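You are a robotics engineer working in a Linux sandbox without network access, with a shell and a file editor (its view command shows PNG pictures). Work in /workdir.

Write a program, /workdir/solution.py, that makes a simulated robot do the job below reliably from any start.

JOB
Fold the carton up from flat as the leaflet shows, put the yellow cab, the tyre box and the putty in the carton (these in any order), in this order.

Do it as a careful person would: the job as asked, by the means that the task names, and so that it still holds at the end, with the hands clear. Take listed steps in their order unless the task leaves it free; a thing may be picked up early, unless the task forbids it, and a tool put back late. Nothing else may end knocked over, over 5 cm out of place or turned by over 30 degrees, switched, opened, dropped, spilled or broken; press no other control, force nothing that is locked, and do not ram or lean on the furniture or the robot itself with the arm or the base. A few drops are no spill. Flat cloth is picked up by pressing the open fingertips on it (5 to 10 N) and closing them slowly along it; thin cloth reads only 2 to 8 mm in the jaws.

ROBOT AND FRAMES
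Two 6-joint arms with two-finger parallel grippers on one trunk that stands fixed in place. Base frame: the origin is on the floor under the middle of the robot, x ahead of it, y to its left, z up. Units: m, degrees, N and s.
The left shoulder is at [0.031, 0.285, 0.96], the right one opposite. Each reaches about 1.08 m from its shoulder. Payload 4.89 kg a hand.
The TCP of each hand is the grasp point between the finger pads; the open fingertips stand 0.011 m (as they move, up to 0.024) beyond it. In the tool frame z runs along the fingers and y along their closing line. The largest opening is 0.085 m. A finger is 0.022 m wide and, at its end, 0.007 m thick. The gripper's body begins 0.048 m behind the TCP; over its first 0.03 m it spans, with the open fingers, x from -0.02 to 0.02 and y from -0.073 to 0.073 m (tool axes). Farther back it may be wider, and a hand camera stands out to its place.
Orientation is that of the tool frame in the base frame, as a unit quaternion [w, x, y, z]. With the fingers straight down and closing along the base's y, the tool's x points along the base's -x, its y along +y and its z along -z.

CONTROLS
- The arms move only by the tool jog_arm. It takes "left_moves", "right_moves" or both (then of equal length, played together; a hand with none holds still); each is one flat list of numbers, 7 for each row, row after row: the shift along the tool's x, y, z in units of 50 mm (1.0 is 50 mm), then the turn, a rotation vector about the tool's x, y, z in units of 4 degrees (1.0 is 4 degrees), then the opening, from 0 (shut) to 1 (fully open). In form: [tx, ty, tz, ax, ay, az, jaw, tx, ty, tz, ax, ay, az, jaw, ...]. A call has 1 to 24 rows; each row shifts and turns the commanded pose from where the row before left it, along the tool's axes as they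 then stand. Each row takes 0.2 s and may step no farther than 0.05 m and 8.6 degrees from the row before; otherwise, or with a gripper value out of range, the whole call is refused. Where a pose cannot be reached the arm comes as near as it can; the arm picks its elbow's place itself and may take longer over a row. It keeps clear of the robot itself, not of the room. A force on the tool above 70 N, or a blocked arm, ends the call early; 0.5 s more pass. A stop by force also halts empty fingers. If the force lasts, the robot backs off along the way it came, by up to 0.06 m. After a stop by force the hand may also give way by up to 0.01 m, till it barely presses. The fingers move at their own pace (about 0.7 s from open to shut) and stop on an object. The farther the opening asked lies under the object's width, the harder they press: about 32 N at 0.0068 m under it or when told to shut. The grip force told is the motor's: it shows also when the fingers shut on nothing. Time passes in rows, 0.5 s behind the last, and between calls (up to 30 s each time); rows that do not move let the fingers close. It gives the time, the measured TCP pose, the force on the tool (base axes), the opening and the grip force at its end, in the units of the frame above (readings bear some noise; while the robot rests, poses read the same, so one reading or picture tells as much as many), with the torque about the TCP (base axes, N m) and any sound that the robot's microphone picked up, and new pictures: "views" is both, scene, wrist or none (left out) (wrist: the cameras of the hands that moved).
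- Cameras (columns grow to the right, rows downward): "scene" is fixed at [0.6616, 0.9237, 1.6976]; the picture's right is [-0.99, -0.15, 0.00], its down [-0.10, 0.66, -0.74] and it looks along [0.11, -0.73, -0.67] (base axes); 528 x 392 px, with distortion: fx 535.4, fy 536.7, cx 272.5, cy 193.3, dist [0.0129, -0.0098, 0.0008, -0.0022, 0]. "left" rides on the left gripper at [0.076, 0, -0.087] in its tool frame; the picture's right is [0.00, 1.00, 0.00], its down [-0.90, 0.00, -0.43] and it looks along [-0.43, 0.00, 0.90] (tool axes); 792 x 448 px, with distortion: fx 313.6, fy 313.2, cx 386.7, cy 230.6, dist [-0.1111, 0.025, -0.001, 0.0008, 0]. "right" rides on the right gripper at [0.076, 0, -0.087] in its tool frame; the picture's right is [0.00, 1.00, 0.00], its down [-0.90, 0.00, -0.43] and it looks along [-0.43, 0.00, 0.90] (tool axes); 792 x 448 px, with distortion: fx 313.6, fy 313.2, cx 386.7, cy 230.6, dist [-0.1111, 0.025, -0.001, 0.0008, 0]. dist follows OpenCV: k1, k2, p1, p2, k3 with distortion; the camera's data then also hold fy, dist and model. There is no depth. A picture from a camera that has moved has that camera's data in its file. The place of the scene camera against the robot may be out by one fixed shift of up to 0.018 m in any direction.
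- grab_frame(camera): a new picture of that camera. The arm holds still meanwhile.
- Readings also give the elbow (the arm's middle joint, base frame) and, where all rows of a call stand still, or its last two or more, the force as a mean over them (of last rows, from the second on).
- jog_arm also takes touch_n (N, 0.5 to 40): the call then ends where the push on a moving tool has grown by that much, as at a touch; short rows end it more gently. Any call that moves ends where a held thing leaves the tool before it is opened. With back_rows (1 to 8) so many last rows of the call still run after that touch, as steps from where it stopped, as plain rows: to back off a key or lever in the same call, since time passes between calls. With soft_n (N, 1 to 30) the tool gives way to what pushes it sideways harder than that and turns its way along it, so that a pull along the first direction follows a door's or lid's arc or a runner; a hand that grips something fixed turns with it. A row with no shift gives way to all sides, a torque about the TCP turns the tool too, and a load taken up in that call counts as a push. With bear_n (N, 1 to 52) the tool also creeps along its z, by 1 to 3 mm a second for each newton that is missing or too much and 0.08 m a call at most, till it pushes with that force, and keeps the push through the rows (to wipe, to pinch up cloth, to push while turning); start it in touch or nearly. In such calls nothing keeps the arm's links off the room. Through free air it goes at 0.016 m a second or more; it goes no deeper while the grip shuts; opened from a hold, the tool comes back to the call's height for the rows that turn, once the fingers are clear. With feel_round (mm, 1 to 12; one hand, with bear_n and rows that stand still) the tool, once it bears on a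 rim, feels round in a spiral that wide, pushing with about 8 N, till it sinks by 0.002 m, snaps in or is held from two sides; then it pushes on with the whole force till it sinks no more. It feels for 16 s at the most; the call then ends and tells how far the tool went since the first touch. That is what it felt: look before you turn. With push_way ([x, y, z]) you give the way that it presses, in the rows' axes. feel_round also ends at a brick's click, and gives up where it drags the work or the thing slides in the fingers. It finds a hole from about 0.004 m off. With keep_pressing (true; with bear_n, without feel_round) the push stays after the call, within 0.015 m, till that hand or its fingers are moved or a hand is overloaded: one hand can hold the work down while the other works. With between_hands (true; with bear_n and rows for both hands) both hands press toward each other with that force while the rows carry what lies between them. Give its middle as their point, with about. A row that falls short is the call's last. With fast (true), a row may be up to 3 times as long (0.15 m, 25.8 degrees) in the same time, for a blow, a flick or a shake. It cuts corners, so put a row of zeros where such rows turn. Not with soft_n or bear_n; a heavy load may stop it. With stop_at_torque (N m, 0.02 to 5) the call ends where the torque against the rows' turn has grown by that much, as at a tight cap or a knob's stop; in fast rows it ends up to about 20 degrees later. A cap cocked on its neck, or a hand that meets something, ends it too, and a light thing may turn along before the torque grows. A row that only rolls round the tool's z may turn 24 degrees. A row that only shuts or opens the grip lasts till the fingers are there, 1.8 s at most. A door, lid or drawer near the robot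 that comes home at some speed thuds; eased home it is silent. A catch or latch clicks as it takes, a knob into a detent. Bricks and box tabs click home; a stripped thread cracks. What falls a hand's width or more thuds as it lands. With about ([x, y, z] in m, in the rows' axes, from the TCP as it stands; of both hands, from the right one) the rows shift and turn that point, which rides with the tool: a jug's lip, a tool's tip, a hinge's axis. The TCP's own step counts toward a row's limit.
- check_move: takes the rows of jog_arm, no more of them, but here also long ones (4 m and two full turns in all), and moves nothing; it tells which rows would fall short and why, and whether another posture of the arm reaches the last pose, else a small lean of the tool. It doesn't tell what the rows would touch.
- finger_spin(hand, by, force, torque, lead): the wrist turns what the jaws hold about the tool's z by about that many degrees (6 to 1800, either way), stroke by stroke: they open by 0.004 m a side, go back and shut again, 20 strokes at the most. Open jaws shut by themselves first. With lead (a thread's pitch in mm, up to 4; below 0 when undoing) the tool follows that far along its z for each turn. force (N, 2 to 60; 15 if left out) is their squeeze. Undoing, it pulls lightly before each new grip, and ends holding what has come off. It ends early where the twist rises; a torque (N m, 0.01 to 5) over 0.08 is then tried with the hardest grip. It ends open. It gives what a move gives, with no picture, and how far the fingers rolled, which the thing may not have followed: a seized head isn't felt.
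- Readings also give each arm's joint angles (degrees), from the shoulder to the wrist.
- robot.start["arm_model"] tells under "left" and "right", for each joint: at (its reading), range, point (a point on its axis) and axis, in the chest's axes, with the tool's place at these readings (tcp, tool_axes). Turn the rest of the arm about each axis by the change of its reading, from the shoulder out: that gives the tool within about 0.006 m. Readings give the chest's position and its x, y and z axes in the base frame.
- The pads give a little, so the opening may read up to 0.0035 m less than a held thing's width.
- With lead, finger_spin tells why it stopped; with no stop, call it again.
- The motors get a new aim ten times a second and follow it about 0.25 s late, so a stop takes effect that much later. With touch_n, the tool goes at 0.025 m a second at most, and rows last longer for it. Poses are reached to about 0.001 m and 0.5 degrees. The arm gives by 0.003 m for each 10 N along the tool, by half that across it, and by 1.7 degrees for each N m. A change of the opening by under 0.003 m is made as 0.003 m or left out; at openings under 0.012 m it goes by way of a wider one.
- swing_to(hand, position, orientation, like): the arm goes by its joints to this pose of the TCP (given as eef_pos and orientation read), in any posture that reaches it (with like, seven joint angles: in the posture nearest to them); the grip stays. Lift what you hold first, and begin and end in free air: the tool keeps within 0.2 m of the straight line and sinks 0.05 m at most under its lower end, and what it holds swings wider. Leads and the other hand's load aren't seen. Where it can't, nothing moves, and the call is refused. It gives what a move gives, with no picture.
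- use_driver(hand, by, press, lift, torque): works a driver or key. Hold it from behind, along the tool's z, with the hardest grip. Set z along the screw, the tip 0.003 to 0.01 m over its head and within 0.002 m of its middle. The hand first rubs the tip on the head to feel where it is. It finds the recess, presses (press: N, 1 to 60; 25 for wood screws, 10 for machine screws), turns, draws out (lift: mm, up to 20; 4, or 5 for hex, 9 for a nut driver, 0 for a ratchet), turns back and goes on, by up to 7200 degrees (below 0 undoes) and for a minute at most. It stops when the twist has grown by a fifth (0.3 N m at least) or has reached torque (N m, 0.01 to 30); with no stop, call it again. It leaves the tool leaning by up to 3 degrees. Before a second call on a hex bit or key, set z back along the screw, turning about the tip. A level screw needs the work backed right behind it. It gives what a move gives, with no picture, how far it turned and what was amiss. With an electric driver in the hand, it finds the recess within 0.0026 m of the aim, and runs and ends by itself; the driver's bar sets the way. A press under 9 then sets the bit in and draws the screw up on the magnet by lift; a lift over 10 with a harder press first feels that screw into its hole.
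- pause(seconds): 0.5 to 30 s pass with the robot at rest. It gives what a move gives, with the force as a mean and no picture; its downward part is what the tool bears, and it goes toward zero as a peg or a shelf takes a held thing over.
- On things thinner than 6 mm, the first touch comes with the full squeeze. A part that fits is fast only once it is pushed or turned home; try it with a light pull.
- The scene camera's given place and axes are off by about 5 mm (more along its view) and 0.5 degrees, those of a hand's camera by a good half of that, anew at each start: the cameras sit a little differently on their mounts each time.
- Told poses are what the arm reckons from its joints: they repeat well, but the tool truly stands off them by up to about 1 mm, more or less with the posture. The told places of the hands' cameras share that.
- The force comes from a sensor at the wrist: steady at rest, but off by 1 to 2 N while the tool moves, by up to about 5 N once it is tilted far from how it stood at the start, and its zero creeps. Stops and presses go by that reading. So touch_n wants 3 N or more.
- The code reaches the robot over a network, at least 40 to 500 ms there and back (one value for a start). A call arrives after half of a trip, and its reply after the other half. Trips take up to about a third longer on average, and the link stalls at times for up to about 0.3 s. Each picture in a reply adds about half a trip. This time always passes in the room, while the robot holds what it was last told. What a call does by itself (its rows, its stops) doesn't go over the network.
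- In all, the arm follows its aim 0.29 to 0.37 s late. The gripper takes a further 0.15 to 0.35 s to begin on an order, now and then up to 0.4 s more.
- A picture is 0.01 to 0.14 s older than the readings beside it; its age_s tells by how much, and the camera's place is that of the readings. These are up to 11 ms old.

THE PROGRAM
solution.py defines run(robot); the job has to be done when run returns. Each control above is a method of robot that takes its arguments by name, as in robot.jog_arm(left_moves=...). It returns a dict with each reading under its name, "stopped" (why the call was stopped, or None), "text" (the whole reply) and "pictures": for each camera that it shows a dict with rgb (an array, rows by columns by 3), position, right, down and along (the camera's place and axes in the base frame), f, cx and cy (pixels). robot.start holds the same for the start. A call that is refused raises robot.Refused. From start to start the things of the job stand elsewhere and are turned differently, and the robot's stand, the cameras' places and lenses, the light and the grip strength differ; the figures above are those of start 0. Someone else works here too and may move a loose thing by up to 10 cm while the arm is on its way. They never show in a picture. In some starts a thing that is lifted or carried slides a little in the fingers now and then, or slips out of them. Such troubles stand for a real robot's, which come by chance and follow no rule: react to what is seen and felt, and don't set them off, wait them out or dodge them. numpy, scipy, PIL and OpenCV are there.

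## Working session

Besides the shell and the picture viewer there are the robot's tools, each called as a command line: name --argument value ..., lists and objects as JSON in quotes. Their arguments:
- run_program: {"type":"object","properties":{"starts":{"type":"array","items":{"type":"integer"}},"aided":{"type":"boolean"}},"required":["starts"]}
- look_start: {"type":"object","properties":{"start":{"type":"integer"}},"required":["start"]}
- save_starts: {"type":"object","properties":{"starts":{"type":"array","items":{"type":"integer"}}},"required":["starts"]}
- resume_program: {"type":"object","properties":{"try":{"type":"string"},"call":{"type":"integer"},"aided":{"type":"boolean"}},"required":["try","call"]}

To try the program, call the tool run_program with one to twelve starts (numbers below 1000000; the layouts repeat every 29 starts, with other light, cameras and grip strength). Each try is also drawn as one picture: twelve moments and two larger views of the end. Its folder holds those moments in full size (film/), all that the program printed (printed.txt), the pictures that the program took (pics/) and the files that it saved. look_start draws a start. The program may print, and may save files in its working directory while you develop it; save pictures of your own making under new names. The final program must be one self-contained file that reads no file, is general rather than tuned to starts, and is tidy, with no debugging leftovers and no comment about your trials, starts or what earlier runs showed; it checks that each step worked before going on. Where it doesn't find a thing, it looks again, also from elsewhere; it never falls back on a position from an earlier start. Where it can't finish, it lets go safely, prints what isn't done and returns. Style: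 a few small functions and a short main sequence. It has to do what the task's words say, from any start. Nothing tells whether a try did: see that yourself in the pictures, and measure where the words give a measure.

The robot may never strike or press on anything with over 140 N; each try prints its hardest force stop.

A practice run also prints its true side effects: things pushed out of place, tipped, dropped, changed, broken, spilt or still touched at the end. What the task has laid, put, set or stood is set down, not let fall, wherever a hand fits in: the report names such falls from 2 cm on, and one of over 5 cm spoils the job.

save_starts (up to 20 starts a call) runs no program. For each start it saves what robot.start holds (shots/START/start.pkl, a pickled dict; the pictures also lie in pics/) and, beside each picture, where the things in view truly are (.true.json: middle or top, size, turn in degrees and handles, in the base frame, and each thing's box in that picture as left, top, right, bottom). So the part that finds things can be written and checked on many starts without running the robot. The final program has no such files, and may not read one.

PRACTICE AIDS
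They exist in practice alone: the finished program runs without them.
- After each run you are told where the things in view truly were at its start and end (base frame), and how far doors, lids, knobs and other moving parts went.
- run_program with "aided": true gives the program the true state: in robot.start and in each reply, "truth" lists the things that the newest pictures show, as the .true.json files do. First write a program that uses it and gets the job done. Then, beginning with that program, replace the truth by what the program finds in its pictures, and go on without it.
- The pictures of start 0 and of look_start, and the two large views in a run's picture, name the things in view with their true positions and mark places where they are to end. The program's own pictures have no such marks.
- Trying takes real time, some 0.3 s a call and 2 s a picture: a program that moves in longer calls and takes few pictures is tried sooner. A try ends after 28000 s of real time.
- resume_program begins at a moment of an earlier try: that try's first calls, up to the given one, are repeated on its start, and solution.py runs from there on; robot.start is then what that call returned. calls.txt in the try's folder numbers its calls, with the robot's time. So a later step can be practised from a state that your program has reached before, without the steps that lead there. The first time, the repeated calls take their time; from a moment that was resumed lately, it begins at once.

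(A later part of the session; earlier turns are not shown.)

run_program --starts '[12,29,38,42,43,51,52,53]' --aided true

```text
start 12: the program ran to its end; ended at 140 s after 91 calls; force stops 0; side effects: none; picture: runs/035_start12/film.png
truly, at the start (base frame, m): carton middle [0.772, 0.31, 0.741], turned 42.0 degrees; yellow cab middle [0.786, -0.036, 0.767], turned 54.0 degrees; carton inside top [0.769, 0.313, 0.743], turned 42.0 degrees; tyre box middle [0.92, -0.025, 0.758], turned 53.0 degrees; putty middle [0.794, -0.225, 0.759], turned 25.0 degrees; carton left back ear middle [0.607, 0.291, 0.741], turned to 0.0 degrees (shut 90.0, open 0.0); carton left outer wall middle [0.668, 0.216, 0.741], turned to 0.0 degrees (shut 90.0, open 0.0); carton left wall top middle [0.642, 0.193, 0.741], turned to 0.0 degrees (shut 90.0, open 0.0); carton left inner wall middle [0.617, 0.17, 0.741], turned to 0.0 degrees (shut 90.0, open 0.0); carton back wall middle [0.706, 0.383, 0.741], turned to 0.0 degrees (shut 90.0, open 0.0); carton left front ear middle [0.737, 0.148, 0.741], turned to 0.0 degrees (shut 90.0, open 0.0); carton front wall middle [0.838, 0.237, 0.741], turned to 0.0 degrees (shut 90.0, open 0.0); carton right back ear middle [0.807, 0.472, 0.741], turned to 0.0 degrees (shut 90.0, open 0.0); carton right outer wall middle [0.876, 0.404, 0.741], turned to 0.0 degrees (shut 90.0, open 0.0); carton right wall top middle [0.902, 0.427, 0.741], turned to 0.0 degrees (shut 90.0, open 0.0)
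truly, at the end (base frame, m): carton middle [0.647, 0.212, 0.742], turned 89.0 degrees; yellow cab middle [0.786, -0.036, 0.767], turned 54.0 degrees; carton inside top [0.643, 0.212, 0.743], turned 89.0 degrees; tyre box middle [0.92, -0.025, 0.758], turned 53.0 degrees; putty middle [0.794, -0.225, 0.759], turned 25.0 degrees; carton left outer wall middle [0.645, 0.072, 0.741], turned to 0.0 degrees (shut 90.0, open 0.0); carton left wall top middle [0.645, 0.037, 0.742], turned to 0.1 degrees (shut 90.0, open 0.0); carton right outer wall middle [0.648, 0.352, 0.742], turned to -0.0 degrees (shut 90.0, open 0.0); carton right wall top middle [0.649, 0.387, 0.742], turned to 0.1 degrees (shut 90.0, open 0.0); carton left inner wall middle [0.644, 0.003, 0.742], turned to -0.0 degrees (shut 90.0, open 0.0); carton right inner wall middle [0.649, 0.422, 0.742], turned to -0.0 degrees (shut 90.0, open 0.0); carton left front ear middle [0.742, 0.076, 0.742], turned to 0.0 degrees (shut 90.0, open 0.0); carton left back ear middle [0.548, 0.079, 0.742], turned to 0.0 degrees (shut 90.0, open 0.0); carton right back ear middle [0.552, 0.348, 0.742], turned to 0.0 degrees (shut 90.0, open 0.0); carton right front ear middle [0.745, 0.346, 0.742], turned to 0.0 degrees (shut 90.0, open 0.0); carton front wall middle [0.745, 0.211, 0.742], turned to 0.0 degrees (shut 90.0, open 0.0)
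truly, parts that move: carton left back ear turns from 90 (shut) to 0 (open) degrees: 0 at the start, 0 to 0 on the way, 0 at the end; carton left outer wall turns from 90 (shut) to 0 (open) degrees: 0 at the start, 0 to 0 on the way, 0 at the end; carton left wall top turns from 90 (shut) to 0 (open) degrees: 0 at the start, 0 to 0.1 on the way, 0.1 at the end; carton left inner wall turns from 90 (shut) to 0 (open) degrees: 0 at the start, 0 to 0 on the way, -0 at the end; carton back wall turns from 90 (shut) to 0 (open) degrees: 0 at the start, 0 to 0 on the way, 0 at the end; carton left front ear turns from 90 (shut) to 0 (open) degrees: 0 at the start, 0 to 0 on the way, 0 at the end; carton front wall turns from 90 (shut) to 0 (open) degrees: 0 at the start, 0 to 0 on the way, 0 at the end; carton right back ear turns from 90 (shut) to 0 (open) degrees: 0 at the start, 0 to 0 on the way, 0 at the end
Not done: folding the carton and packing it (the fingers do not bear on the carton).

start 29: the program ran to its end; ended at 769 s after 314 calls; force stops 0; side effects: none; picture: runs/035_start29/film.png
truly, at the start (base frame, m): carton middle [0.78, 0.097, 0.741], turned -124.0 degrees; yellow cab middle [0.949, -0.206, 0.767], turned 110.0 degrees; carton inside top [0.784, 0.094, 0.743], turned -124.0 degrees; tyre box middle [0.826, -0.247, 0.758], turned -129.0 degrees; putty middle [0.744, -0.211, 0.759], turned -3.0 degrees; carton right inner wall middle [0.665, -0.078, 0.741], turned to 0.0 degrees (shut 90.0, open 0.0); carton right wall top middle [0.684, -0.049, 0.741], turned to 0.0 degrees (shut 90.0, open 0.0); carton right front ear middle [0.625, 0.038, 0.741], turned to 0.0 degrees (shut 90.0, open 0.0); carton front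 wall middle [0.699, 0.151, 0.741], turned to 0.0 degrees (shut 90.0, open 0.0); carton right back ear middle [0.787, -0.069, 0.741], turned to 0.0 degrees (shut 90.0, open 0.0); carton right outer wall middle [0.703, -0.02, 0.741], turned to 0.0 degrees (shut 90.0, open 0.0); carton left front ear middle [0.774, 0.262, 0.741], turned to 0.0 degrees (shut 90.0, open 0.0); carton left outer wall middle [0.858, 0.213, 0.741], turned to 0.0 degrees (shut 90.0, open 0.0)
truly, at the end (base frame, m): carton middle [0.686, 0.126, 0.741], turned -88.0 degrees; yellow cab middle [0.689, 0.072, 0.77], turned -87.0 degrees; carton inside top [0.69, 0.126, 0.743], turned -88.0 degrees; tyre box middle [0.685, 0.141, 0.761], turned -178.0 degrees; putty middle [0.683, 0.197, 0.762], turned 77.0 degrees; carton right wall top middle [0.69, 0.021, 0.805], turned to 90.2 degrees (shut 90.0, open 0.0); carton right inner wall middle [0.69, 0.025, 0.773], turned to 89.1 degrees (shut 90.0, open 0.0); carton right outer wall middle [0.69, 0.017, 0.773], turned to 89.6 degrees (shut 90.0, open 0.0); carton right front ear middle [0.653, 0.019, 0.772], turned to 89.6 degrees (shut 90.0, open 0.0); carton right back ear middle [0.727, 0.022, 0.772], turned to 89.6 degrees (shut 90.0, open 0.0); carton front wall middle [0.619, 0.123, 0.773], turned to 89.4 degrees (shut 90.0, open 0.0); carton back wall middle [0.753, 0.129, 0.773], turned to 89.2 degrees (shut 90.0, open 0.0); carton left wall top middle [0.681, 0.231, 0.804], turned to 93.5 degrees (shut 90.0, open 0.0); carton left inner wall middle [0.682, 0.227, 0.773], turned to 85.9 degrees (shut 90.0, open 0.0); carton left outer wall middle [0.681, 0.234, 0.773], turned to 89.6 degrees (shut 90.0, open 0.0); carton left front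 ear middle [0.645, 0.229, 0.772], turned to 89.6 degrees (shut 90.0, open 0.0)
truly, parts that move: carton right inner wall turns from 90 (shut) to 0 (open) degrees: 0 at the start, 0 to 109.5 on the way, 89.1 at the end; carton right wall top turns from 90 (shut) to 0 (open) degrees: 0 at the start, 0 to 99.5 on the way, 90.2 at the end; carton right front ear turns from 90 (shut) to 0 (open) degrees: 0 at the start, -0.1 to 147.8 on the way, 89.6 at the end; carton front wall turns from 90 (shut) to 0 (open) degrees: 0 at the start, 0 to 131.7 on the way, 89.4 at the end; carton right back ear turns from 90 (shut) to 0 (open) degrees: 0 at the start, -0.7 to 141.3 on the way, 89.6 at the end; carton right outer wall turns from 90 (shut) to 0 (open) degrees: 0 at the start, 0 to 96.1 on the way, 89.6 at the end; carton left front ear turns from 90 (shut) to 0 (open) degrees: 0 at the start, -0.1 to 142.4 on the way, 89.6 at the end; carton left outer wall turns from 90 (shut) to 0 (open) degrees: 0 at the start, 0 to 89.7 on the way, 89.6 at the end
The carton is folded, and the cab, the tyre box and the putty are in it.

start 38: the program ran to its end; ended at 594 s after 283 calls; force stops 0; side effects: none; picture: runs/035_start38/film.png
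truly, at the start (base frame, m): carton middle [0.761, 0.04, 0.741], turned -85.0 degrees; yellow cab middle [0.935, -0.376, 0.767], turned 93.0 degrees; carton inside top [0.765, 0.04, 0.743], turned -85.0 degrees; tyre box middle [0.698, -0.318, 0.758], turned -69.0 degrees; putty middle [0.895, -0.157, 0.759], turned 13.0 degrees; carton left front ear middle [0.653, 0.166, 0.741], turned to 0.0 degrees (shut 90.0, open 0.0); carton front wall middle [0.663, 0.031, 0.741], turned to 0.0 degrees (shut 90.0, open 0.0); carton left outer wall middle [0.749, 0.179, 0.741], turned to 0.0 degrees (shut 90.0, open 0.0); carton left wall top middle [0.747, 0.214, 0.741], turned to 0.0 degrees (shut 90.0, open 0.0); carton right front ear middle [0.676, -0.103, 0.741], turned to 0.0 degrees (shut 90.0, open 0.0); carton left inner wall middle [0.744, 0.248, 0.741], turned to 0.0 degrees (shut 90.0, open 0.0); carton right inner wall middle [0.778, -0.169, 0.741], turned to 0.0 degrees (shut 90.0, open 0.0); carton right wall top middle [0.775, -0.135, 0.741], turned to 0.0 degrees (shut 90.0, open 0.0); carton right outer wall middle [0.772, -0.1, 0.741], turned to 0.0 degrees (shut 90.0, open 0.0); carton left back ear middle [0.846, 0.182, 0.741], turned to 0.0 degrees (shut 90.0, open 0.0); carton back wall middle [0.859, 0.048, 0.741], turned to 0.0 degrees (shut 90.0, open 0.0)
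truly, at the end (base frame, m): carton middle [0.686, 0.129, 0.741], turned -88.0 degrees; yellow cab middle [0.689, 0.077, 0.77], turned 92.0 degrees; carton inside top [0.69, 0.129, 0.743], turned -88.0 degrees; tyre box middle [0.687, 0.144, 0.761], turned 2.0 degrees; putty middle [0.684, 0.199, 0.762], turned 93.0 degrees; carton right wall top middle [0.691, 0.024, 0.804], turned to 91.8 degrees (shut 90.0, open 0.0); carton right inner wall middle [0.69, 0.027, 0.773], turned to 87.5 degrees (shut 90.0, open 0.0); carton right outer wall middle [0.691, 0.02, 0.773], turned to 89.6 degrees (shut 90.0, open 0.0); carton right front ear middle [0.654, 0.022, 0.772], turned to 89.6 degrees (shut 90.0, open 0.0); carton right back ear middle [0.728, 0.025, 0.772], turned to 89.6 degrees (shut 90.0, open 0.0); carton front wall middle [0.62, 0.126, 0.773], turned to 89.4 degrees (shut 90.0, open 0.0); carton back wall middle [0.753, 0.131, 0.773], turned to 89.2 degrees (shut 90.0, open 0.0); carton left wall top middle [0.682, 0.234, 0.804], turned to 93.0 degrees (shut 90.0, open 0.0); carton left inner wall middle [0.682, 0.23, 0.773], turned to 86.4 degrees (shut 90.0, open 0.0); carton left outer wall middle [0.682, 0.237, 0.773], turned to 89.6 degrees (shut 90.0, open 0.0); carton left front ear middle [0.645, 0.232, 0.772], turned to 89.6 degrees (shut 90.0, open 0.0)
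truly, parts that move: carton left front ear turns from 90 (shut) to 0 (open) degrees: 0 at the start, -0.1 to 143.7 on the way, 89.6 at the end; carton front wall turns from 90 (shut) to 0 (open) degrees: 0 at the start, 0 to 132.1 on the way, 89.4 at the end; carton left outer wall turns from 90 (shut) to 0 (open) degrees: 0 at the start, 0 to 89.9 on the way, 89.6 at the end; carton left wall top turns from 90 (shut) to 0 (open) degrees: 0 at the start, 0 to 98.2 on the way, 93 at the end; carton right front ear turns from 90 (shut) to 0 (open) degrees: 0 at the start, -0.1 to 146.7 on the way, 89.6 at the end; carton left inner wall turns from 90 (shut) to 0 (open) degrees: 0 at the start, 0 to 108.6 on the way, 86.4 at the end; carton right inner wall turns from 90 (shut) to 0 (open) degrees: 0 at the start, 0 to 109.6 on the way, 87.5 at the end; carton right wall top turns from 90 (shut) to 0 (open) degrees: 0 at the start, 0 to 98.7 on the way, 91.8 at the end
The carton is folded, and the cab, the tyre box and the putty are in it.

start 42: the program ran to its end; ended at 788 s after 339 calls; force stops 0; side effects: none; picture: runs/035_start42/film.png
truly, at the start (base frame, m): carton middle [0.845, 0.254, 0.741], turned -105.0 degrees; yellow cab middle [0.694, -0.066, 0.767], turned 64.0 degrees; carton inside top [0.849, 0.253, 0.743], turned -105.0 degrees; tyre box middle [0.843, -0.15, 0.758], turned -21.0 degrees; putty middle [1.031, -0.228, 0.759], turned -155.0 degrees; carton right front ear middle [0.716, 0.149, 0.741], turned to 0.0 degrees (shut 90.0, open 0.0); carton front wall middle [0.75, 0.279, 0.741], turned to 0.0 degrees (shut 90.0, open 0.0); carton right outer wall middle [0.809, 0.119, 0.741], turned to 0.0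 degrees (shut 90.0, open 0.0); carton left front ear middle [0.787, 0.409, 0.741], turned to 0.0 degrees (shut 90.0, open 0.0); carton right wall top middle [0.799, 0.085, 0.741], turned to 0.0 degrees (shut 90.0, open 0.0); carton right inner wall middle [0.791, 0.052, 0.741], turned to 0.0 degrees (shut 90.0, open 0.0); carton left outer wall middle [0.881, 0.389, 0.741], turned to 0.0 degrees (shut 90.0, open 0.0); carton right back ear middle [0.903, 0.098, 0.741], turned to 0.0 degrees (shut 90.0, open 0.0); carton left wall top middle [0.89, 0.423, 0.741], turned to 0.0 degrees (shut 90.0, open 0.0); carton back wall middle [0.94, 0.228, 0.741], turned to 0.0 degrees (shut 90.0, open 0.0)
truly, at the end (base frame, m): carton middle [0.687, 0.128, 0.741], turned -89.0 degrees; yellow cab middle [0.688, 0.076, 0.77], turned 91.0 degrees; carton inside top [0.691, 0.128, 0.743], turned -89.0 degrees; tyre box middle [0.687, 0.142, 0.761], turned 1.0 degrees; putty middle [0.686, 0.197, 0.762], turned -78.0 degrees; carton right wall top middle [0.689, 0.022, 0.805], turned to 89.9 degrees (shut 90.0, open 0.0); carton right inner wall middle [0.689, 0.026, 0.773], turned to 89.5 degrees (shut 90.0, open 0.0); carton right outer wall middle [0.689, 0.019, 0.773], turned to 89.6 degrees (shut 90.0, open 0.0); carton right back ear middle [0.726, 0.023, 0.772], turned to 89.6 degrees (shut 90.0, open 0.0); carton right front ear middle [0.652, 0.022, 0.772], turned to 89.6 degrees (shut 90.0, open 0.0); carton back wall middle [0.753, 0.129, 0.773], turned to 89.3 degrees (shut 90.0, open 0.0); carton front wall middle [0.62, 0.126, 0.773], turned to 89.4 degrees (shut 90.0, open 0.0); carton left wall top middle [0.684, 0.233, 0.804], turned to 92.8 degrees (shut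 90.0, open 0.0); carton left inner wall middle [0.684, 0.229, 0.773], turned to 86.6 degrees (shut 90.0, open 0.0); carton left outer wall middle [0.684, 0.236, 0.773], turned to 89.6 degrees (shut 90.0, open 0.0); carton left front ear middle [0.647, 0.232, 0.772], turned to 89.6 degrees (shut 90.0, open 0.0)
truly, parts that move: carton right front ear turns from 90 (shut) to 0 (open) degrees: 0 at the start, -0.2 to 147.2 on the way, 89.6 at the end; carton front wall turns from 90 (shut) to 0 (open) degrees: 0 at the start, 0 to 133.8 on the way, 89.4 at the end; carton right outer wall turns from 90 (shut) to 0 (open) degrees: 0 at the start, 0 to 96 on the way, 89.6 at the end; carton left front ear turns from 90 (shut) to 0 (open) degrees: 0 at the start, -0.2 to 141.9 on the way, 89.6 at the end; carton right wall top turns from 90 (shut) to 0 (open) degrees: 0 at the start, 0 to 98.7 on the way, 89.9 at the end; carton right inner wall turns from 90 (shut) to 0 (open) degrees: 0 at the start, 0 to 108.8 on the way, 89.5 at the end; carton left outer wall turns from 90 (shut) to 0 (open) degrees: 0 at the start, 0 to 89.7 on the way, 89.6 at the end; carton right back ear turns from 90 (shut) to 0 (open) degrees: 0 at the start, 0 to 143.4 on the way, 89.6 at the end
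The carton is folded, and the cab, the tyre box and the putty are in it.

start 43: the program ran to its end; ended at 709 s after 386 calls; force stops 0; side effects: none; picture: runs/035_start43/film.png
truly, at the start (base frame, m): carton middle [0.759, 0.231, 0.741], turned 110.0 degrees; yellow cab middle [0.972, -0.029, 0.767], turned 155.0 degrees; carton inside top [0.756, 0.23, 0.743], turned 110.0 degrees; tyre box middle [0.877, -0.224, 0.758], turned 172.0 degrees; putty middle [0.701, -0.058, 0.759], turned -68.0 degrees; carton right wall top middle [0.701, 0.396, 0.741], turned to 0.0 degrees (shut 90.0, open 0.0); carton right outer wall middle [0.712, 0.363, 0.741], turned to 0.0 degrees (shut 90.0, open 0.0); carton right inner wall middle [0.689, 0.428, 0.741], turned to 0.0 degrees (shut 90.0, open 0.0); carton right back ear middle [0.623, 0.326, 0.741], turned to 0.0 degrees (shut 90.0, open 0.0); carton right front ear middle [0.805, 0.391, 0.741], turned to 0.0 degrees (shut 90.0, open 0.0); carton back wall middle [0.667, 0.198, 0.741], turned to 0.0 degrees (shut 90.0, open 0.0); carton front wall middle [0.852, 0.264, 0.741], turned to 0.0 degrees (shut 90.0, open 0.0); carton left outer wall middle [0.806, 0.099, 0.741], turned to 0.0 degrees (shut 90.0, open 0.0); carton left back ear middle [0.714, 0.072, 0.741], turned to 0.0 degrees (shut 90.0, open 0.0); carton left front ear middle [0.896, 0.137, 0.741], turned to 0.0 degrees (shut 90.0, open 0.0); carton left wall top middle [0.818, 0.066, 0.741], turned to 0.0 degrees (shut 90.0, open 0.0)
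truly, at the end (base frame, m): carton middle [0.686, 0.135, 0.741], turned 93.0 degrees; yellow cab middle [0.688, 0.083, 0.77], turned -87.0 degrees; carton inside top [0.682, 0.135, 0.743], turned 93.0 degrees; tyre box middle [0.686, 0.15, 0.761], turned -177.0 degrees; putty middle [0.683, 0.205, 0.762], turned -41.0 degrees; carton left wall top middle [0.692, 0.03, 0.804], turned to 90.6 degrees (shut 90.0, open 0.0); carton left inner wall middle [0.691, 0.034, 0.773], turned to 88.7 degrees (shut 90.0, open 0.0); carton left outer wall middle [0.692, 0.027, 0.773], turned to 89.6 degrees (shut 90.0, open 0.0); carton left back ear middle [0.655, 0.028, 0.772], turned to 89.6 degrees (shut 90.0, open 0.0); carton left front ear middle [0.729, 0.032, 0.772], turned to 89.6 degrees (shut 90.0, open 0.0); carton back wall middle [0.619, 0.132, 0.773], turned to 89.4 degrees (shut 90.0, open 0.0); carton front wall middle [0.753, 0.139, 0.773], turned to 89.2 degrees (shut 90.0, open 0.0); carton right wall top middle [0.68, 0.24, 0.804], turned to 91.1 degrees (shut 90.0, open 0.0); carton right inner wall middle [0.681, 0.236, 0.773], turned to 88.2 degrees (shut 90.0, open 0.0); carton right outer wall middle [0.68, 0.244, 0.773], turned to 89.6 degrees (shut 90.0, open 0.0); carton right back ear middle [0.644, 0.238, 0.772], turned to 89.6 degrees (shut 90.0, open 0.0)
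truly, parts that move: carton right wall top turns from 90 (shut) to 0 (open) degrees: 0 at the start, 0 to 98.3 on the way, 91.1 at the end; carton right outer wall turns from 90 (shut) to 0 (open) degrees: 0 at the start, -0.1 to 89.9 on the way, 89.6 at the end; carton right inner wall turns from 90 (shut) to 0 (open) degrees: 0 at the start, 0 to 109 on the way, 88.2 at the end; carton right back ear turns from 90 (shut) to 0 (open) degrees: 0 at the start, -0.1 to 142.1 on the way, 89.6 at the end; carton right front ear turns from 90 (shut) to 0 (open) degrees: 0 at the start, -0.9 to 137.7 on the way, 89.6 at the end; carton back wall turns from 90 (shut) to 0 (open) degrees: 0 at the start, 0 to 131.8 on the way, 89.4 at the end; carton front wall turns from 90 (shut) to 0 (open) degrees: 0 at the start, 0 to 134.6 on the way, 89.2 at the end; carton left outer wall turns from 90 (shut) to 0 (open) degrees: 0 at the start, 0 to 96.3 on the way, 89.6 at the end
The carton is folded, and the cab, the tyre box and the putty are in it.

start 51: the program ran to its end; ended at 496 s after 228 calls; force stops 0; side effects: none; picture: runs/035_start51/film.png
truly, at the start (base frame, m): carton middle [0.827, 0.233, 0.741], turned -114.0 degrees; yellow cab middle [0.947, -0.025, 0.767], turned 165.0 degrees; carton inside top [0.831, 0.232, 0.743], turned -114.0 degrees; tyre box middle [1.017, -0.137, 0.758], turned -20.0 degrees; putty middle [0.726, -0.087, 0.759], turned 126.0 degrees; carton right front ear middle [0.684, 0.149, 0.741], turned to 0.0 degrees (shut 90.0, open 0.0); carton front wall middle [0.737, 0.273, 0.741], turned to 0.0 degrees (shut 90.0, open 0.0); carton right outer wall middle [0.771, 0.105, 0.741], turned to 0.0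 degrees (shut 90.0, open 0.0); carton right wall top middle [0.757, 0.073, 0.741], turned to 0.0 degrees (shut 90.0, open 0.0); carton right inner wall middle [0.743, 0.042, 0.741], turned to 0.0 degrees (shut 90.0, open 0.0); carton left front ear middle [0.793, 0.396, 0.741], turned to 0.0 degrees (shut 90.0, open 0.0)
truly, at the end (base frame, m): carton middle [0.701, 0.215, 0.741], turned -91.0 degrees; yellow cab middle [0.874, -0.083, 0.767], turned -157.0 degrees; carton inside top [0.705, 0.215, 0.743], turned -91.0 degrees; tyre box middle [0.915, -0.223, 0.758], turned 13.0 degrees; putty middle [0.734, -0.103, 0.759], turned 131.0 degrees; carton left back ear middle [0.752, 0.322, 0.78], turned to 84.7 degrees (shut 90.0, open 0.0); carton back wall middle [0.779, 0.214, 0.771], turned to 68.9 degrees (shut 90.0, open 0.0); carton front wall middle [0.624, 0.216, 0.771], turned to 70.3 degrees (shut 90.0, open 0.0); carton left front ear middle [0.654, 0.324, 0.78], turned to 83.6 degrees (shut 90.0, open 0.0); carton right back ear middle [0.777, 0.079, 0.77], turned to 0.0 degrees (shut 90.0, open 0.0); carton right front ear middle [0.623, 0.081, 0.77], turned to -0.1 degrees (shut 90.0, open 0.0); carton left outer wall middle [0.703, 0.355, 0.742], turned to 0.0 degrees (shut 90.0, open 0.0); carton left wall top middle [0.704, 0.39, 0.742], turned to 0.1 degrees (shut 90.0, open 0.0); carton right outer wall middle [0.699, 0.075, 0.742], turned to 0.0 degrees (shut 90.0, open 0.0); carton left inner wall middle [0.704, 0.424, 0.742], turned to -0.0 degrees (shut 90.0, open 0.0); carton right wall top middle [0.699, 0.04, 0.742], turned to 0.1 degrees (shut 90.0, open 0.0)
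truly, parts that move: carton right front ear turns from 90 (shut) to 0 (open) degrees: 0 at the start, -0.1 to 0 on the way, -0.1 at the end; carton front wall turns from 90 (shut) to 0 (open) degrees: 0 at the start, 0 to 132 on the way, 70.3 at the end; carton right outer wall turns from 90 (shut) to 0 (open) degrees: 0 at the start, 0 to 2.2 on the way, 0 at the end; carton right wall top turns from 90 (shut) to 0 (open) degrees: 0 at the start, 0 to 0.1 on the way, 0.1 at the end; carton right inner wall turns from 90 (shut) to 0 (open) degrees: 0 at the start, 0 to 0 on the way, -0 at the end; carton left front ear turns from 90 (shut) to 0 (open) degrees: 0 at the start, -0.1 to 143.2 on the way, 83.6 at the end; carton left outer wall turns from 90 (shut) to 0 (open) degrees: 0 at the start, 0 to 1.4 on the way, 0 at the end; carton back wall turns from 90 (shut) to 0 (open) degrees: 0 at the start, 0 to 133.5 on the way, 68.9 at the end
Not done: folding the carton and packing it (an ear does not stay in).

start 52: the program ran to its end; ended at 608 s after 300 calls; force stops 0; side effects: none; picture: runs/035_start52/film.png
truly, at the start (base frame, m): carton middle [0.817, 0.064, 0.741], turned 107.0 degrees; yellow cab middle [0.852, -0.287, 0.767], turned -104.0 degrees; carton inside top [0.813, 0.063, 0.743], turned 107.0 degrees; tyre box middle [1.049, -0.207, 0.758], turned -146.0 degrees; putty middle [0.958, -0.216, 0.759], turned 52.0 degrees; carton right back ear middle [0.685, 0.164, 0.741], turned to 0.0 degrees (shut 90.0, open 0.0); carton back wall middle [0.723, 0.035, 0.741], turned to 0.0 degrees (shut 90.0, open 0.0); carton right wall top middle [0.765, 0.231, 0.741], turned to 0.0 degrees (shut 90.0, open 0.0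); carton right outer wall middle [0.776, 0.198, 0.741], turned to 0.0 degrees (shut 90.0, open 0.0); carton right inner wall middle [0.755, 0.264, 0.741], turned to 0.0 degrees (shut 90.0, open 0.0); carton right front ear middle [0.87, 0.221, 0.741], turned to 0.0 degrees (shut 90.0, open 0.0); carton left back ear middle [0.764, -0.094, 0.741], turned to 0.0 degrees (shut 90.0, open 0.0); carton left inner wall middle [0.878, -0.136, 0.741], turned to 0.0 degrees (shut 90.0, open 0.0); carton front wall middle [0.911, 0.093, 0.741], turned to 0.0 degrees (shut 90.0, open 0.0); carton left wall top middle [0.868, -0.103, 0.741], turned to 0.0 degrees (shut 90.0, open 0.0); carton left outer wall middle [0.858, -0.07, 0.741], turned to 0.0 degrees (shut 90.0, open 0.0)
truly, at the end (base frame, m): carton middle [0.788, 0.008, 0.741], turned 91.0 degrees; yellow cab middle [0.788, -0.046, 0.77], turned -89.0 degrees; carton inside top [0.784, 0.008, 0.743], turned 91.0 degrees; tyre box middle [0.788, 0.021, 0.761], turned -179.0 degrees; putty middle [0.786, 0.078, 0.762], turned 129.0 degrees; carton left wall top middle [0.79, -0.098, 0.805], turned to 89.5 degrees (shut 90.0, open 0.0); carton left inner wall middle [0.79, -0.094, 0.774], turned to 89.9 degrees (shut 90.0, open 0.0); carton left outer wall middle [0.79, -0.101, 0.773], turned to 89.6 degrees (shut 90.0, open 0.0); carton left back ear middle [0.753, -0.098, 0.772], turned to 89.6 degrees (shut 90.0, open 0.0); carton left front ear middle [0.827, -0.097, 0.772], turned to 89.6 degrees (shut 90.0, open 0.0); carton back wall middle [0.721, 0.006, 0.773], turned to 89.4 degrees (shut 90.0, open 0.0); carton front wall middle [0.854, 0.009, 0.773], turned to 89.4 degrees (shut 90.0, open 0.0); carton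 right wall top middle [0.785, 0.113, 0.805], turned to 88.2 degrees (shut 90.0, open 0.0); carton right inner wall middle [0.785, 0.109, 0.774], turned to 91.1 degrees (shut 90.0, open 0.0); carton right outer wall middle [0.785, 0.116, 0.773], turned to 89.6 degrees (shut 90.0, open 0.0); carton right back ear middle [0.748, 0.112, 0.772], turned to 89.6 degrees (shut 90.0, open 0.0)
truly, parts that move: carton right back ear turns from 90 (shut) to 0 (open) degrees: 0 at the start, -0.1 to 145.5 on the way, 89.6 at the end; carton back wall turns from 90 (shut) to 0 (open) degrees: 0 at the start, 0 to 130.6 on the way, 89.4 at the end; carton right wall top turns from 90 (shut) to 0 (open) degrees: 0 at the start, 0 to 98.2 on the way, 88.2 at the end; carton right outer wall turns from 90 (shut) to 0 (open) degrees: 0 at the start, 0 to 89.9 on the way, 89.6 at the end; carton right inner wall turns from 90 (shut) to 0 (open) degrees: 0 at the start, 0 to 108.8 on the way, 91.1 at the end; carton right front ear turns from 90 (shut) to 0 (open) degrees: 0 at the start, -1.6 to 138.2 on the way, 89.6 at the end; carton left back ear turns from 90 (shut) to 0 (open) degrees: 0 at the start, -0.1 to 147.1 on the way, 89.6 at the end; carton left inner wall turns from 90 (shut) to 0 (open) degrees: 0 at the start, 0 to 108.7 on the way, 89.9 at the end
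The carton is folded, and the cab, the tyre box and the putty are in it.

start 53: the program ran to its end; ended at 82 s after 53 calls; force stops 0; side effects: none; picture: runs/035_start53/film.png
truly, at the start (base frame, m): carton middle [0.855, 0.319, 0.741], turned -74.0 degrees; yellow cab middle [0.758, -0.21, 0.767], turned 153.0 degrees; carton inside top [0.859, 0.32, 0.743], turned -74.0 degrees; tyre box middle [0.956, -0.187, 0.758], turned -163.0 degrees; putty middle [0.79, 0.091, 0.759], turned -167.0 degrees; carton front wall middle [0.761, 0.291, 0.741], turned to 0.0 degrees (shut 90.0, open 0.0); carton left front ear middle [0.724, 0.421, 0.741], turned to 0.0 degrees (shut 90.0, open 0.0); carton right front ear middle [0.8, 0.162, 0.741], turned to 0.0 degrees (shut 90.0, open 0.0); carton left outer wall middle [0.816, 0.453, 0.741], turned to 0.0 degrees (shut 90.0, open 0.0); carton left wall top middle [0.806, 0.487, 0.741], turned to 0.0 degrees (shut 90.0, open 0.0); carton left inner wall middle [0.796, 0.52, 0.741], turned to 0.0 degrees (shut 90.0, open 0.0); carton right outer wall middle [0.895, 0.185, 0.741], turned to 0.0 degrees (shut 90.0, open 0.0)
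truly, at the end (base frame, m): carton middle [0.855, 0.319, 0.741], turned -74.0 degrees; yellow cab middle [0.758, -0.21, 0.767], turned 153.0 degrees; carton inside top [0.859, 0.32, 0.743], turned -74.0 degrees; tyre box middle [0.956, -0.187, 0.758], turned -163.0 degrees; putty middle [0.854, -0.033, 0.759], turned -172.0 degrees; carton left front ear middle [0.724, 0.421, 0.741], turned to 0.0 degrees (shut 90.0, open 0.0); carton left outer wall middle [0.816, 0.453, 0.741], turned to 0.0 degrees (shut 90.0, open 0.0); carton left wall top middle [0.806, 0.487, 0.741], turned to 0.0 degrees (shut 90.0, open 0.0); carton front wall middle [0.761, 0.291, 0.741], turned to 0.0 degrees (shut 90.0, open 0.0); carton left inner wall middle [0.796, 0.52, 0.741], turned to 0.0 degrees (shut 90.0, open 0.0); carton left back ear middle [0.91, 0.476, 0.741], turned to 0.0 degrees (shut 90.0, open 0.0); carton right inner wall middle [0.914, 0.118, 0.741], turned to 0.0 degrees (shut 90.0, open 0.0); carton back wall middle [0.949, 0.347, 0.741], turned to 0.0 degrees (shut 90.0, open 0.0); carton right wall top middle [0.905, 0.151, 0.741], turned to 0.0 degrees (shut 90.0, open 0.0); carton right front ear middle [0.8, 0.162, 0.741], turned to 0.0 degrees (shut 90.0, open 0.0); carton right outer wall middle [0.895, 0.185, 0.741], turned to 0.0 degrees (shut 90.0, open 0.0)
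truly, parts that move: carton front wall turns from 90 (shut) to 0 (open) degrees: 0 at the start, 0 to 0 on the way, 0 at the end; carton left front ear turns from 90 (shut) to 0 (open) degrees: 0 at the start, 0 to 0 on the way, 0 at the end; carton right front ear turns from 90 (shut) to 0 (open) degrees: 0 at the start, 0 to 0 on the way, 0 at the end; carton left outer wall turns from 90 (shut) to 0 (open) degrees: 0 at the start, 0 to 0 on the way, 0 at the end; carton left wall top turns from 90 (shut) to 0 (open) degrees: 0 at the start, 0 to 0 on the way, 0 at the end; carton left inner wall turns from 90 (shut) to 0 (open) degrees: 0 at the start, 0 to 0 on the way, 0 at the end; carton right outer wall turns from 90 (shut) to 0 (open) degrees: 0 at the start, 0 to 0 on the way, 0 at the end; carton right wall top turns from 90 (shut) to 0 (open) degrees: 0 at the start, 0 to 0 on the way, 0 at the end
Not done: folding the carton and packing it (a hand does not get to its place).
```

```bash
cd /workdir/runs; tail -14 035_start12/log.txt | cut -c1-250; echo; tail -32 035_start51/log.txt | cut -c1-250; echo; tail -22 035_start53/log.txt | cut -c1-250
```

```text
[36] t=54.7 look left (772.0,310.1,-47.6) err (-0.1,0.0,0.3)
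[45] t=72.0 look left (692.6,223.9,-20.5) err (-0.3,-0.3,0.5)
[53] t=85.4 look left (666.9,214.2,-9.3) err (-0.1,0.2,0.2)
[61] t=97.4 look left (655.0,213.7,-4.3) err (-0.0,0.7,0.2)
[69] t=109.0 look left (649.6,213.2,-1.9) err (-0.4,0.2,0.2)
[77] t=120.4 look left (646.8,212.1,-0.8) err (-0.2,0.1,0.3)
[85] t=131.9 look left (646.4,212.1,-0.4) err (0.4,0.1,0.2)
!! STUCK the fingers do not bear on the carton run:1128 < fold_carton:811 < bring:602 < slide:587 < press:550
[87] TROUBLE left: tip [  0.1 142.4   2.5] F [-0.5  1.3  4.2] w 0.0 g 26.6 
[87] TROUBLE right: tip [   0.2 -144.2    2.5] F [-1.2 -1.2  8.8] w 0.0 g 20.2 
[91] end: tip [ -0.4 150.3 149.3] F [ 0.5 -0.1  0.5] w 0.0 g 26.9 C(647.0,212.0,-0.6) 
FINAL tyre box (275.6,-233.9,53.6) 0.758 0
FINAL yellow cab (141.8,-246.4,54.6) 0.767 0
FINAL putty (151.9,-435.3,25.6) 0.759 0

[110] t=207.9 look left (698.8,214.9,-1.6) err (-0.2,0.9,0.0)
[118] t=221.2 look left (696.6,214.7,-0.7) err (-0.4,1.7,0.1)
[126] t=234.7 look left (696.1,214.5,-0.3) err (0.1,1.5,0.1)
[134] t=248.1 look left (695.3,214.6,-0.1) err (0.3,1.6,0.1)
[146] t=280.1 look right (698.3,213.7,0.5) err (0.3,0.7,0.2)
[146] walls {-1: 0, 1: 0}: tip [ -2.1 261.4 170.4] F [-0.1 -0.6  0.8] w 0.0 g 26.4 C(698.0,213.0,0.3) wB=24 wF=1
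[152] wall held: tip [-41.5  48.9  41.1] F [-3.3  0.   1.5] w 0.0 g 26.5 C(700.0,214.0,0.0) wB=24 wF=132
[159] t=313.8 look right (699.4,214.8,-0.3) err (0.4,0.8,0.2)
[159] walls {-1: np.int64(76), 1: 0}: tip [ -5.5 259.5 169.8] F [-0.2 -0.5  0.2] w 0.0 g 27.2 C(699.0,214.0,-0.5) wB=24 wF=76
[165] wall held: tip [40.7 50.2 41.6] F [3.1 0.4 1. ] w 0.0 g 26.6 C(699.0,214.0,0.0) wB=134 wF=76
[172] t=347.9 look right (699.5,215.0,-0.2) err (0.5,1.0,0.1)
[172] walls {-1: np.int64(76), 1: np.int64(79)}: tip [ -0.2 261.1 170.8] F [-0.1 -0.   0.6] w 0.0 g 26.4 C(699.0,214.0,-0.3) wB=78 wF=76
[174] t=350.1 look right (699.7,215.1,-0.2) err (0.7,1.1,0.1)
[174] ears [25.5, 0.0]: tip [ -0.  261.1 169.9] F [-0.3 -0.2  1. ] w 0.0 g 26.6 C(699.0,214.0,-0.3) wB=78 wF=76
[179] ear held: tip [-43.4  79.2  44.7] F [0.7 1.2 0.7] w 0.0 g 26.8 C(700.0,215.0,-1.0) eLF=143 wB=78 wF=72
[184] ear held: tip [38.1 80.8 43.3] F [-0.2  0.7  0.5] w 0.0 g 26.4 C(700.0,215.0,-1.0) eLB=138 eLF=84 wB=75 wF=70
[191] t=399.8 look right (701.0,215.5,-0.7) err (1.0,0.5,0.3)
[191] ears [90.0, 0.0]: tip [ -3.6 260.7 170. ] F [0.  0.  0.2] w 0.0 g 26.1 C(700.0,215.0,-1.0) eLB=80 eLF=84 wB=73 wF=70
[196] ear held: tip [43.1 80.3 44.9] F [-0.4  1.1  0. ] w 0.0 g 26.6 C(701.0,215.0,-1.0) eLB=142 eLF=84 wB=72 wF=70
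[203] t=432.0 look right (701.4,215.6,-0.7) err (0.4,0.6,0.1)
[203] ears [90.0, 0.0]: tip [ -0.2 260.6 170.1] F [-0.2 -0.   0.3] w 0.0 g 26.2 C(701.0,215.0,-0.8) eLB=84 eLF=84 wB=71 wF=70
[208] ear held: tip [45.3 80.7 46.5] F [-0.4  1.4 -0.2] w 0.0 g 26.6 C(701.0,215.0,-1.0) eLB=142 eLF=84 wB=71 wF=70
[215] t=464.1 look right (701.6,216.0,-0.6) err (0.6,1.0,0.4)
[215] ears [90.0, 0.0]: tip [ -0.3 261.7 170.1] F [ 0.  -0.2  0.3] w 0.0 g 26.7 C(701.0,215.0,-1.0) eLB=85 eLF=84 wB=69 wF=70
[220] ear held: tip [46.4 80.8 47.2] F [-0.7  1.  -0.3] w 0.0 g 26.4 C(701.0,215.0,-1.0) eLB=142 eLF=84 wB=69 wF=70
!! STUCK an ear does not stay in <module>:74 < run:1224 < run:1128 < fold_carton:814 < fold_ears:788
[224] TROUBLE left: tip [ 46.3 135.4  94.7] F [0.3 0.2 0. ] w 0.0 g 27.0 
[224] TROUBLE right: tip [  0.7 -34.7  89.7] F [0.7 0.6 0.7] w 0.0 g 26.7 
[228] end: tip [ 50.2 142.3 150. ] F [-0.2 -0.  -0.1] w 0.0 g 27.4 C(701.0,215.0,-1.0) eLB=85 eLF=84 wB=69 wF=70
FINAL tyre box (221.6,-434.2,14.0) 0.758 0
FINAL yellow cab (178.2,-294.9,-156.0) 0.767 0
FINAL putty (38.5,-317.4,132.0) 0.759 0

[20] t=35.5 seen putty (788.9,87.4,0.9) h38 d1.9 err [1.9 3.3] 0 tilt 0
[22] t=37.9 seen yellow cab (756.7,-209.0,152.9) h54 d1.6 err [ 1.6 -0.3] -0 tilt 0
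[24] t=39.6 seen yellow cab (756.6,-209.3,152.6) h54 d1.5 err [1.5 0. ] -0 tilt 0
[26] t=42.8 seen putty (787.1,90.7,36.0) h38 d1.6 err [ 2.9 -0.4] 0 tilt 0
[28] t=44.6 seen putty (787.3,90.6,-178.5) h38 d1.4 err [ 2.7 -0.3] 0 tilt 0
[31] grip: tip [-128.7 -200.3   17.4] F [ 0.4 -0.5  0.7] w 42.5 g 2.8 putty in hand [-1.3 -0.4 20.7] tilt 0 
[32] grip: tip [-128.7 -200.3   17.5] F [ 0.5 -0.2  0.8] w 42.5 g 16.5 putty in hand [-1.3 -0.4 20.8] tilt 0 
[34] above: tip [-102.4 -337.7   97.7] F [ 0.5  0.1 -0.8] w 42.5 g 16.3 putty in hand [-1.3 -0.8 21. ] tilt 0 
   [35] STOP stopped in row 24 (right hand): the force on the tool changed by as much as was asked; the commanded pose now 
[35] down: tip [-101.  -337.9   17.5] F [ 0.2 -0.5  0.4] w 42.5 g 16.0 putty in hand [-1.3  0.1 20.8] tilt 0 
[38] carried putty w44 True to (852.9,-33.6,176.2) in carton (-103.4,-339.9,159.8)
[40] t=68.6 seen putty (851.9,-33.3,90.8) h38 d1.6 err [2.1 0. ] 0 tilt 0
[42] t=70.4 seen putty (851.6,-33.4,-3.1) h38 d1.4 err [2.4 0. ] 0 tilt 0
[44] t=73.0 seen tyre box (954.4,-186.7,-163.8) h36 d2.2 err [ 1.5 -0.8] -1 tilt 0
[46] t=74.6 seen tyre box (954.0,-186.4,-163.8) h36 d2.0 err [ 1.8 -1.1] -1 tilt 0
!! STUCK a hand does not get to its place fold_carton:811 < bring:598 < look_over:1186 < look_over:567 < travel:523
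[49] TROUBLE left: tip [-54.2  89.1 192.9] F [-0.2 -0.  -0.3] w 85.0 g 0.1 
[49] TROUBLE right: tip [ -40.2 -426.5  133.4] F [-0.2 -1.   0.6] w 0.0 g 23.5 
[53] end: tip [-53.8  93.9 224.2] F [ 0.1  0.1 -0.4] w 85.0 g 0.1 C(855.0,319.0,16.3) 
FINAL tyre box (-45.1,-514.0,-179.3) 0.758 0
FINAL yellow cab (-241.6,-480.5,136.7) 0.767 0
FINAL putty (-99.7,-337.6,171.7) 0.759 0
```

```bash
cd /workdir/runs; for s in 29 38 42 43 52; do echo == $s; grep -E "STUCK|TROUBLE|carried|FINAL|walls \{|ears \[|heard|grip:" 035_start$s/log.txt | cut -c1-200 | sed -E 's/: tip \[[^]]*\] F \[[^]]*\]//; s/ C\(.*\) / /' | cut -c1-150; done
```

```text
== 29
[35] grip w 74.2 g 17.9 yellow cab in hand [-0.8  0.2 16.5] tilt 0 
[41] carried yellow cab w75 True to (704.2,-344.6,96.8) in carton (178.7,-411.6,130.1)
[92] walls {-1: 0, 1: 0} w 0.0 g 25.2 wB=24 wF=1
[106] walls {-1: np.int64(76), 1: 0} w 0.0 g 24.4 wB=24 wF=76
[119] walls {-1: np.int64(76), 1: np.int64(80)} w 0.0 g 25.8 eLB=-1 eRB=-1 wB=78 wF=76
[121] ears [27.0, -1.5] w 0.0 g 25.3 eLB=-1 eRB=-1 wB=78 wF=76
[138] ears [88.5, 82.5] w 0.0 g 25.2 eLB=80 eLF=83 wB=74 wF=70
[140] ears [1.5, 0.0] w 0.0 g 24.5 eLB=80 eLF=83 wB=74 wF=70
[157] ears [91.5, 84.0] w 0.0 g 25.2 eLB=80 eLF=83 eRB=83 eRF=86 wB=72 wF=68
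   [190] heard: click, click
   [226] heard: click, click
[267] grip w 45.1 g 10.6 tyre box in hand [ 0.6  0.3 17.7] tilt 0 
[273] carried tyre box w46 True to (685.0,141.1,-177.9) in carton (-0.6,15.1,179.8)
[285] grip w 57.9 g 18.2 yellow cab in hand [ 1.4 -0.2 21.3] tilt 0 
[292] carried yellow cab w58 True to (689.3,73.3,-87.6) in carton (0.9,-53.4,-89.9)
[301] grip w 41.9 g 1.0 putty in hand [-1.3 -0.1 20.9] tilt 0 
[302] grip w 41.9 g 15.9 putty in hand [-1.3 -0.1 21. ] tilt 0 
[308] carried putty w44 True to (683.4,195.2,122.3) in carton (0.2,68.9,120.0)
FINAL tyre box (-0.4,15.0,179.8) 0.761 0
FINAL yellow cab (0.9,-54.1,-89.2) 0.77 0
FINAL putty (-0.2,71.1,74.8) 0.762 0
== 38
[72] walls {-1: 0, 1: 0} w 0.0 g 20.6 wB=24 wF=1
[85] walls {-1: np.int64(76), 1: 0} w 0.0 g 19.6 wB=24 wF=76
[97] walls {-1: np.int64(76), 1: np.int64(79)} w 0.0 g 20.0 wB=78 wF=76
[99] ears [1.5, 1.5] w 0.0 g 20.5 wB=78 wF=76
[116] ears [87.0, 82.5] w 0.0 g 19.9 eLB=80 eLF=84 wB=73 wF=70
[118] ears [0.0, 1.5] w 0.0 g 19.7 eLB=80 eLF=84 wB=73 wF=70
[135] ears [88.5, 85.5] w 0.0 g 20.3 eLB=80 eLF=84 eRB=83 eRF=86 wB=70 wF=68
   [168] heard: click, click
   [203] heard: click, click
[236] grip w 45.6 g 5.7 tyre box in hand [-1.9  0.4 17.3] tilt 0 
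[237] grip w 45.6 g 13.0 tyre box in hand [-1.9  0.4 17.4] tilt 0 
[244] carried tyre box w46 True to (685.4,144.4,2.1) in carton (0.3,16.1,-0.1)
[255] grip w 58.1 g 18.9 yellow cab in hand [-1.6 -0.1 20.7] tilt 0 
[262] carried yellow cab w58 True to (688.8,75.3,92.4) in carton (1.1,-53.2,90.3)
[271] grip w 43.3 g 17.6 putty in hand [-2.  -0.5 20.6] tilt 0 
[277] carried putty w44 True to (682.9,197.7,167.4) in carton (-0.1,69.3,165.3)
FINAL tyre box (1.6,14.9,-0.2) 0.761 0
FINAL yellow cab (1.0,-52.1,89.8) 0.77 0
FINAL putty (0.7,70.0,90.8) 0.762 0
== 42
[29] grip w 58.0 g 20.0 yellow cab in hand [-3.6  0.2 21. ] tilt 0 
[35] carried yellow cab w58 True to (680.9,-135.2,24.5) in carton (-58.6,-417.8,39.6)
[50] grip w 43.2 g 19.9 putty in hand [-2.7  0.9 22.3] tilt 0 
[56] carried putty w44 True to (861.4,-276.1,-50.0) in carton (152.5,-506.7,-34.8)
[115] walls {-1: 0, 1: 0} w 0.0 g 33.5 wB=24 wF=1
[128] walls {-1: np.int64(77), 1: 0} w 0.0 g 33.7 wB=24 wF=78
[141] walls {-1: np.int64(78), 1: np.int64(79)} w 0.0 g 33.7 wB=78 wF=78
[143] ears [1.5, 1.5] w 0.0 g 34.1 wB=78 wF=78
[160] ears [87.0, 85.5] w 0.0 g 33.8 eLB=82 eLF=83 wB=72 wF=71
[162] ears [1.5, 1.5] w 0.0 g 33.8 eLB=82 eLF=83 wB=72 wF=71
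[179] ears [90.0, 85.5] w 0.0 g 33.0 eLB=82 eLF=83 eRB=84 eRF=86 wB=71 wF=70
   [213] heard: click, click
   [240] heard: click, click
[281] grip w 45.2 g 10.9 tyre box in hand [-0.9 -0.2 17.5] tilt 0 
[288] carried tyre box w46 True to (686.7,141.3,0.9) in carton (0.1,15.5,-0.1)
[297] grip w 55.2 g 0.1 
[298] grip w 52.4 g 0.0 
!! STUCK the fingers close on nothing pack_goods:1071 < pack:1053 < carry:1221 < carry:973 < take:947
[298] TROUBLE left w 0.0 g 29.1 
[298] TROUBLE right w 52.4 g 0.0 
[301] carried yellow cab w58 False to (680.0,-136.5,24.4) in carton (-11.7,-262.1,23.3)
[310] grip w 58.0 g 20.5 yellow cab in hand [-3.1 -0.5 21.3] tilt 0 
[316] carried yellow cab w58 True to (688.9,72.7,91.3) in carton (0.9,-53.2,90.1)
[325] grip w 42.4 g 3.7 putty in hand [-1.7  0.4 20.3] tilt 0 
[326] grip w 42.4 g 21.3 putty in hand [-1.7  0.3 20.4] tilt 0 
[333] carried putty w44 True to (686.2,195.4,90.8) in carton (0.7,69.4,89.7)
FINAL tyre box (0.3,14.0,-0.4) 0.761 0
FINAL yellow cab (-0.3,-52.0,89.6) 0.77 0
FINAL putty (0.7,69.0,-79.4) 0.762 0
== 43
[29] grip w 43.1 g 17.3 putty in hand [-1.   0.4 20.7] tilt 0 
[36] carried putty w44 True to (720.9,-64.2,133.0) in carton (-134.5,-265.4,113.4)
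[51] grip w 58.0 g 18.1 yellow cab in hand [-2.5  0.3 22.9] tilt 0 
[57] carried yellow cab w58 True to (860.6,-45.3,-155.0) in carton (3.4,-294.6,-174.6)
[164] walls {-1: 0, 1: 0} w 0.0 g 29.6 wB=24 wF=1
[178] walls {-1: np.int64(76), 1: 0} w 0.0 g 29.5 wB=24 wF=76
[190] walls {-1: np.int64(76), 1: np.int64(79)} w 0.0 g 29.1 eLB=-1 eRB=-1 wB=78 wF=76
[192] ears [25.5, 0.0] w 0.0 g 29.8 eLB=-1 eRB=-1 wB=78 wF=76
[209] ears [85.5, 82.5] w 0.0 g 29.6 eLB=80 eLF=82 eRB=-1 wB=73 wF=70
[211] ears [0.0, -1.5] w 0.0 g 30.2 eLB=80 eLF=82 eRB=-1 wB=73 wF=70
[228] ears [90.0, 84.0] w 0.0 g 31.4 eLB=80 eLF=82 eRB=83 eRF=85 wB=71 wF=68
   [261] heard: click, click
   [296] heard: click, click
[329] grip w 45.6 g 6.8 tyre box in hand [-1.   0.3 17.7] tilt 0 
[335] carried tyre box w46 True to (684.6,149.8,-177.4) in carton (0.1,15.1,179.9)
[344] grip w 58.0 g 19.3 yellow cab in hand [-0.5  0.  21.1] tilt 0 
[350] carried yellow cab w58 True to (688.0,81.7,-87.0) in carton (0.4,-53.5,-89.8)
[359] grip w 41.2 g 0.0 putty in hand [-36.   38.7  21.2] tilt 0 
[360] grip w 38.4 g 0.1 putty in hand [-36.   38.7  21.2] tilt 0 
!! STUCK the fingers close on nothing pack_goods:1071 < pack:1053 < carry:1221 < carry:973 < take:947
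[360] TROUBLE left w 0.0 g 26.9 
[360] TROUBLE right w 38.4 g 0.1 putty in hand [-36.   38.7  21.2] tilt 0 
[363] carried putty w44 False to (720.3,-64.0,-2.1) in carton (25.6,-200.4,-4.9)
[372] grip w 41.8 g 1.9 putty in hand [-0.   0.4 20.5] tilt 0 
[373] grip w 41.8 g 19.5 putty in hand [-0.   0.3 20.6] tilt 0 
[380] carried putty w44 True to (682.9,204.5,-27.4) in carton (1.0,69.6,-30.1)
FINAL tyre box (0.7,15.0,-179.8) 0.761 0
FINAL yellow cab (-0.5,-52.0,-89.8) 0.77 0
FINAL putty (0.4,70.1,-43.8) 0.762 0
== 52
[35] grip w 45.2 g 11.4 tyre box in hand [-2.4  0.2 18.1] tilt 0 
[41] carried tyre box w46 True to (940.8,-425.4,179.6) in carton (-25.8,-502.6,162.3)
[91] walls {-1: 0, 1: 0} w 0.0 g 30.9 wB=25 wF=1
[104] walls {-1: np.int64(75), 1: 0} w 0.0 g 30.5 wB=25 wF=75
[116] walls {-1: np.int64(75), 1: np.int64(80)} w 0.0 g 30.2 eLB=-1 eRB=-1 wB=78 wF=75
[118] ears [28.5, -1.5] w 0.0 g 30.3 eLB=-1 eRB=-1 wB=78 wF=75
[136] ears [91.5, 84.0] w 0.0 g 30.6 eLB=80 eLF=85 eRB=-1 wB=74 wF=68
[138] ears [1.5, -1.5] w 0.0 g 30.5 eLB=80 eLF=85 eRB=-1 wB=74 wF=68
[155] ears [90.0, 85.5] w 0.0 g 30.9 eLB=80 eLF=85 eRB=83 eRF=86 wB=71 wF=67
   [189] heard: click, click
   [223] heard: click, click
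[257] grip w 45.2 g 10.1 tyre box in hand [-0.6 -0.2 17. ] tilt 0 
[264] carried tyre box w46 True to (787.2,21.3,-178.6) in carton (0.8,15.1,-179.9)
[273] grip w 58.0 g 18.5 yellow cab in hand [-1.1 -0.2 20.7] tilt 0 
[279] carried yellow cab w58 True to (788.5,-47.1,-88.5) in carton (0.4,-53.5,-89.8)
[288] grip w 42.8 g 18.5 putty in hand [-2.9  0.3 21. ] tilt 0 
[294] carried putty w44 True to (785.6,75.5,61.0) in carton (0.2,69.0,59.7)
FINAL tyre box (0.3,13.0,179.6) 0.761 0
FINAL yellow cab (-1.3,-54.0,-90.4) 0.77 0
FINAL putty (-0.3,70.0,127.6) 0.762 0
```

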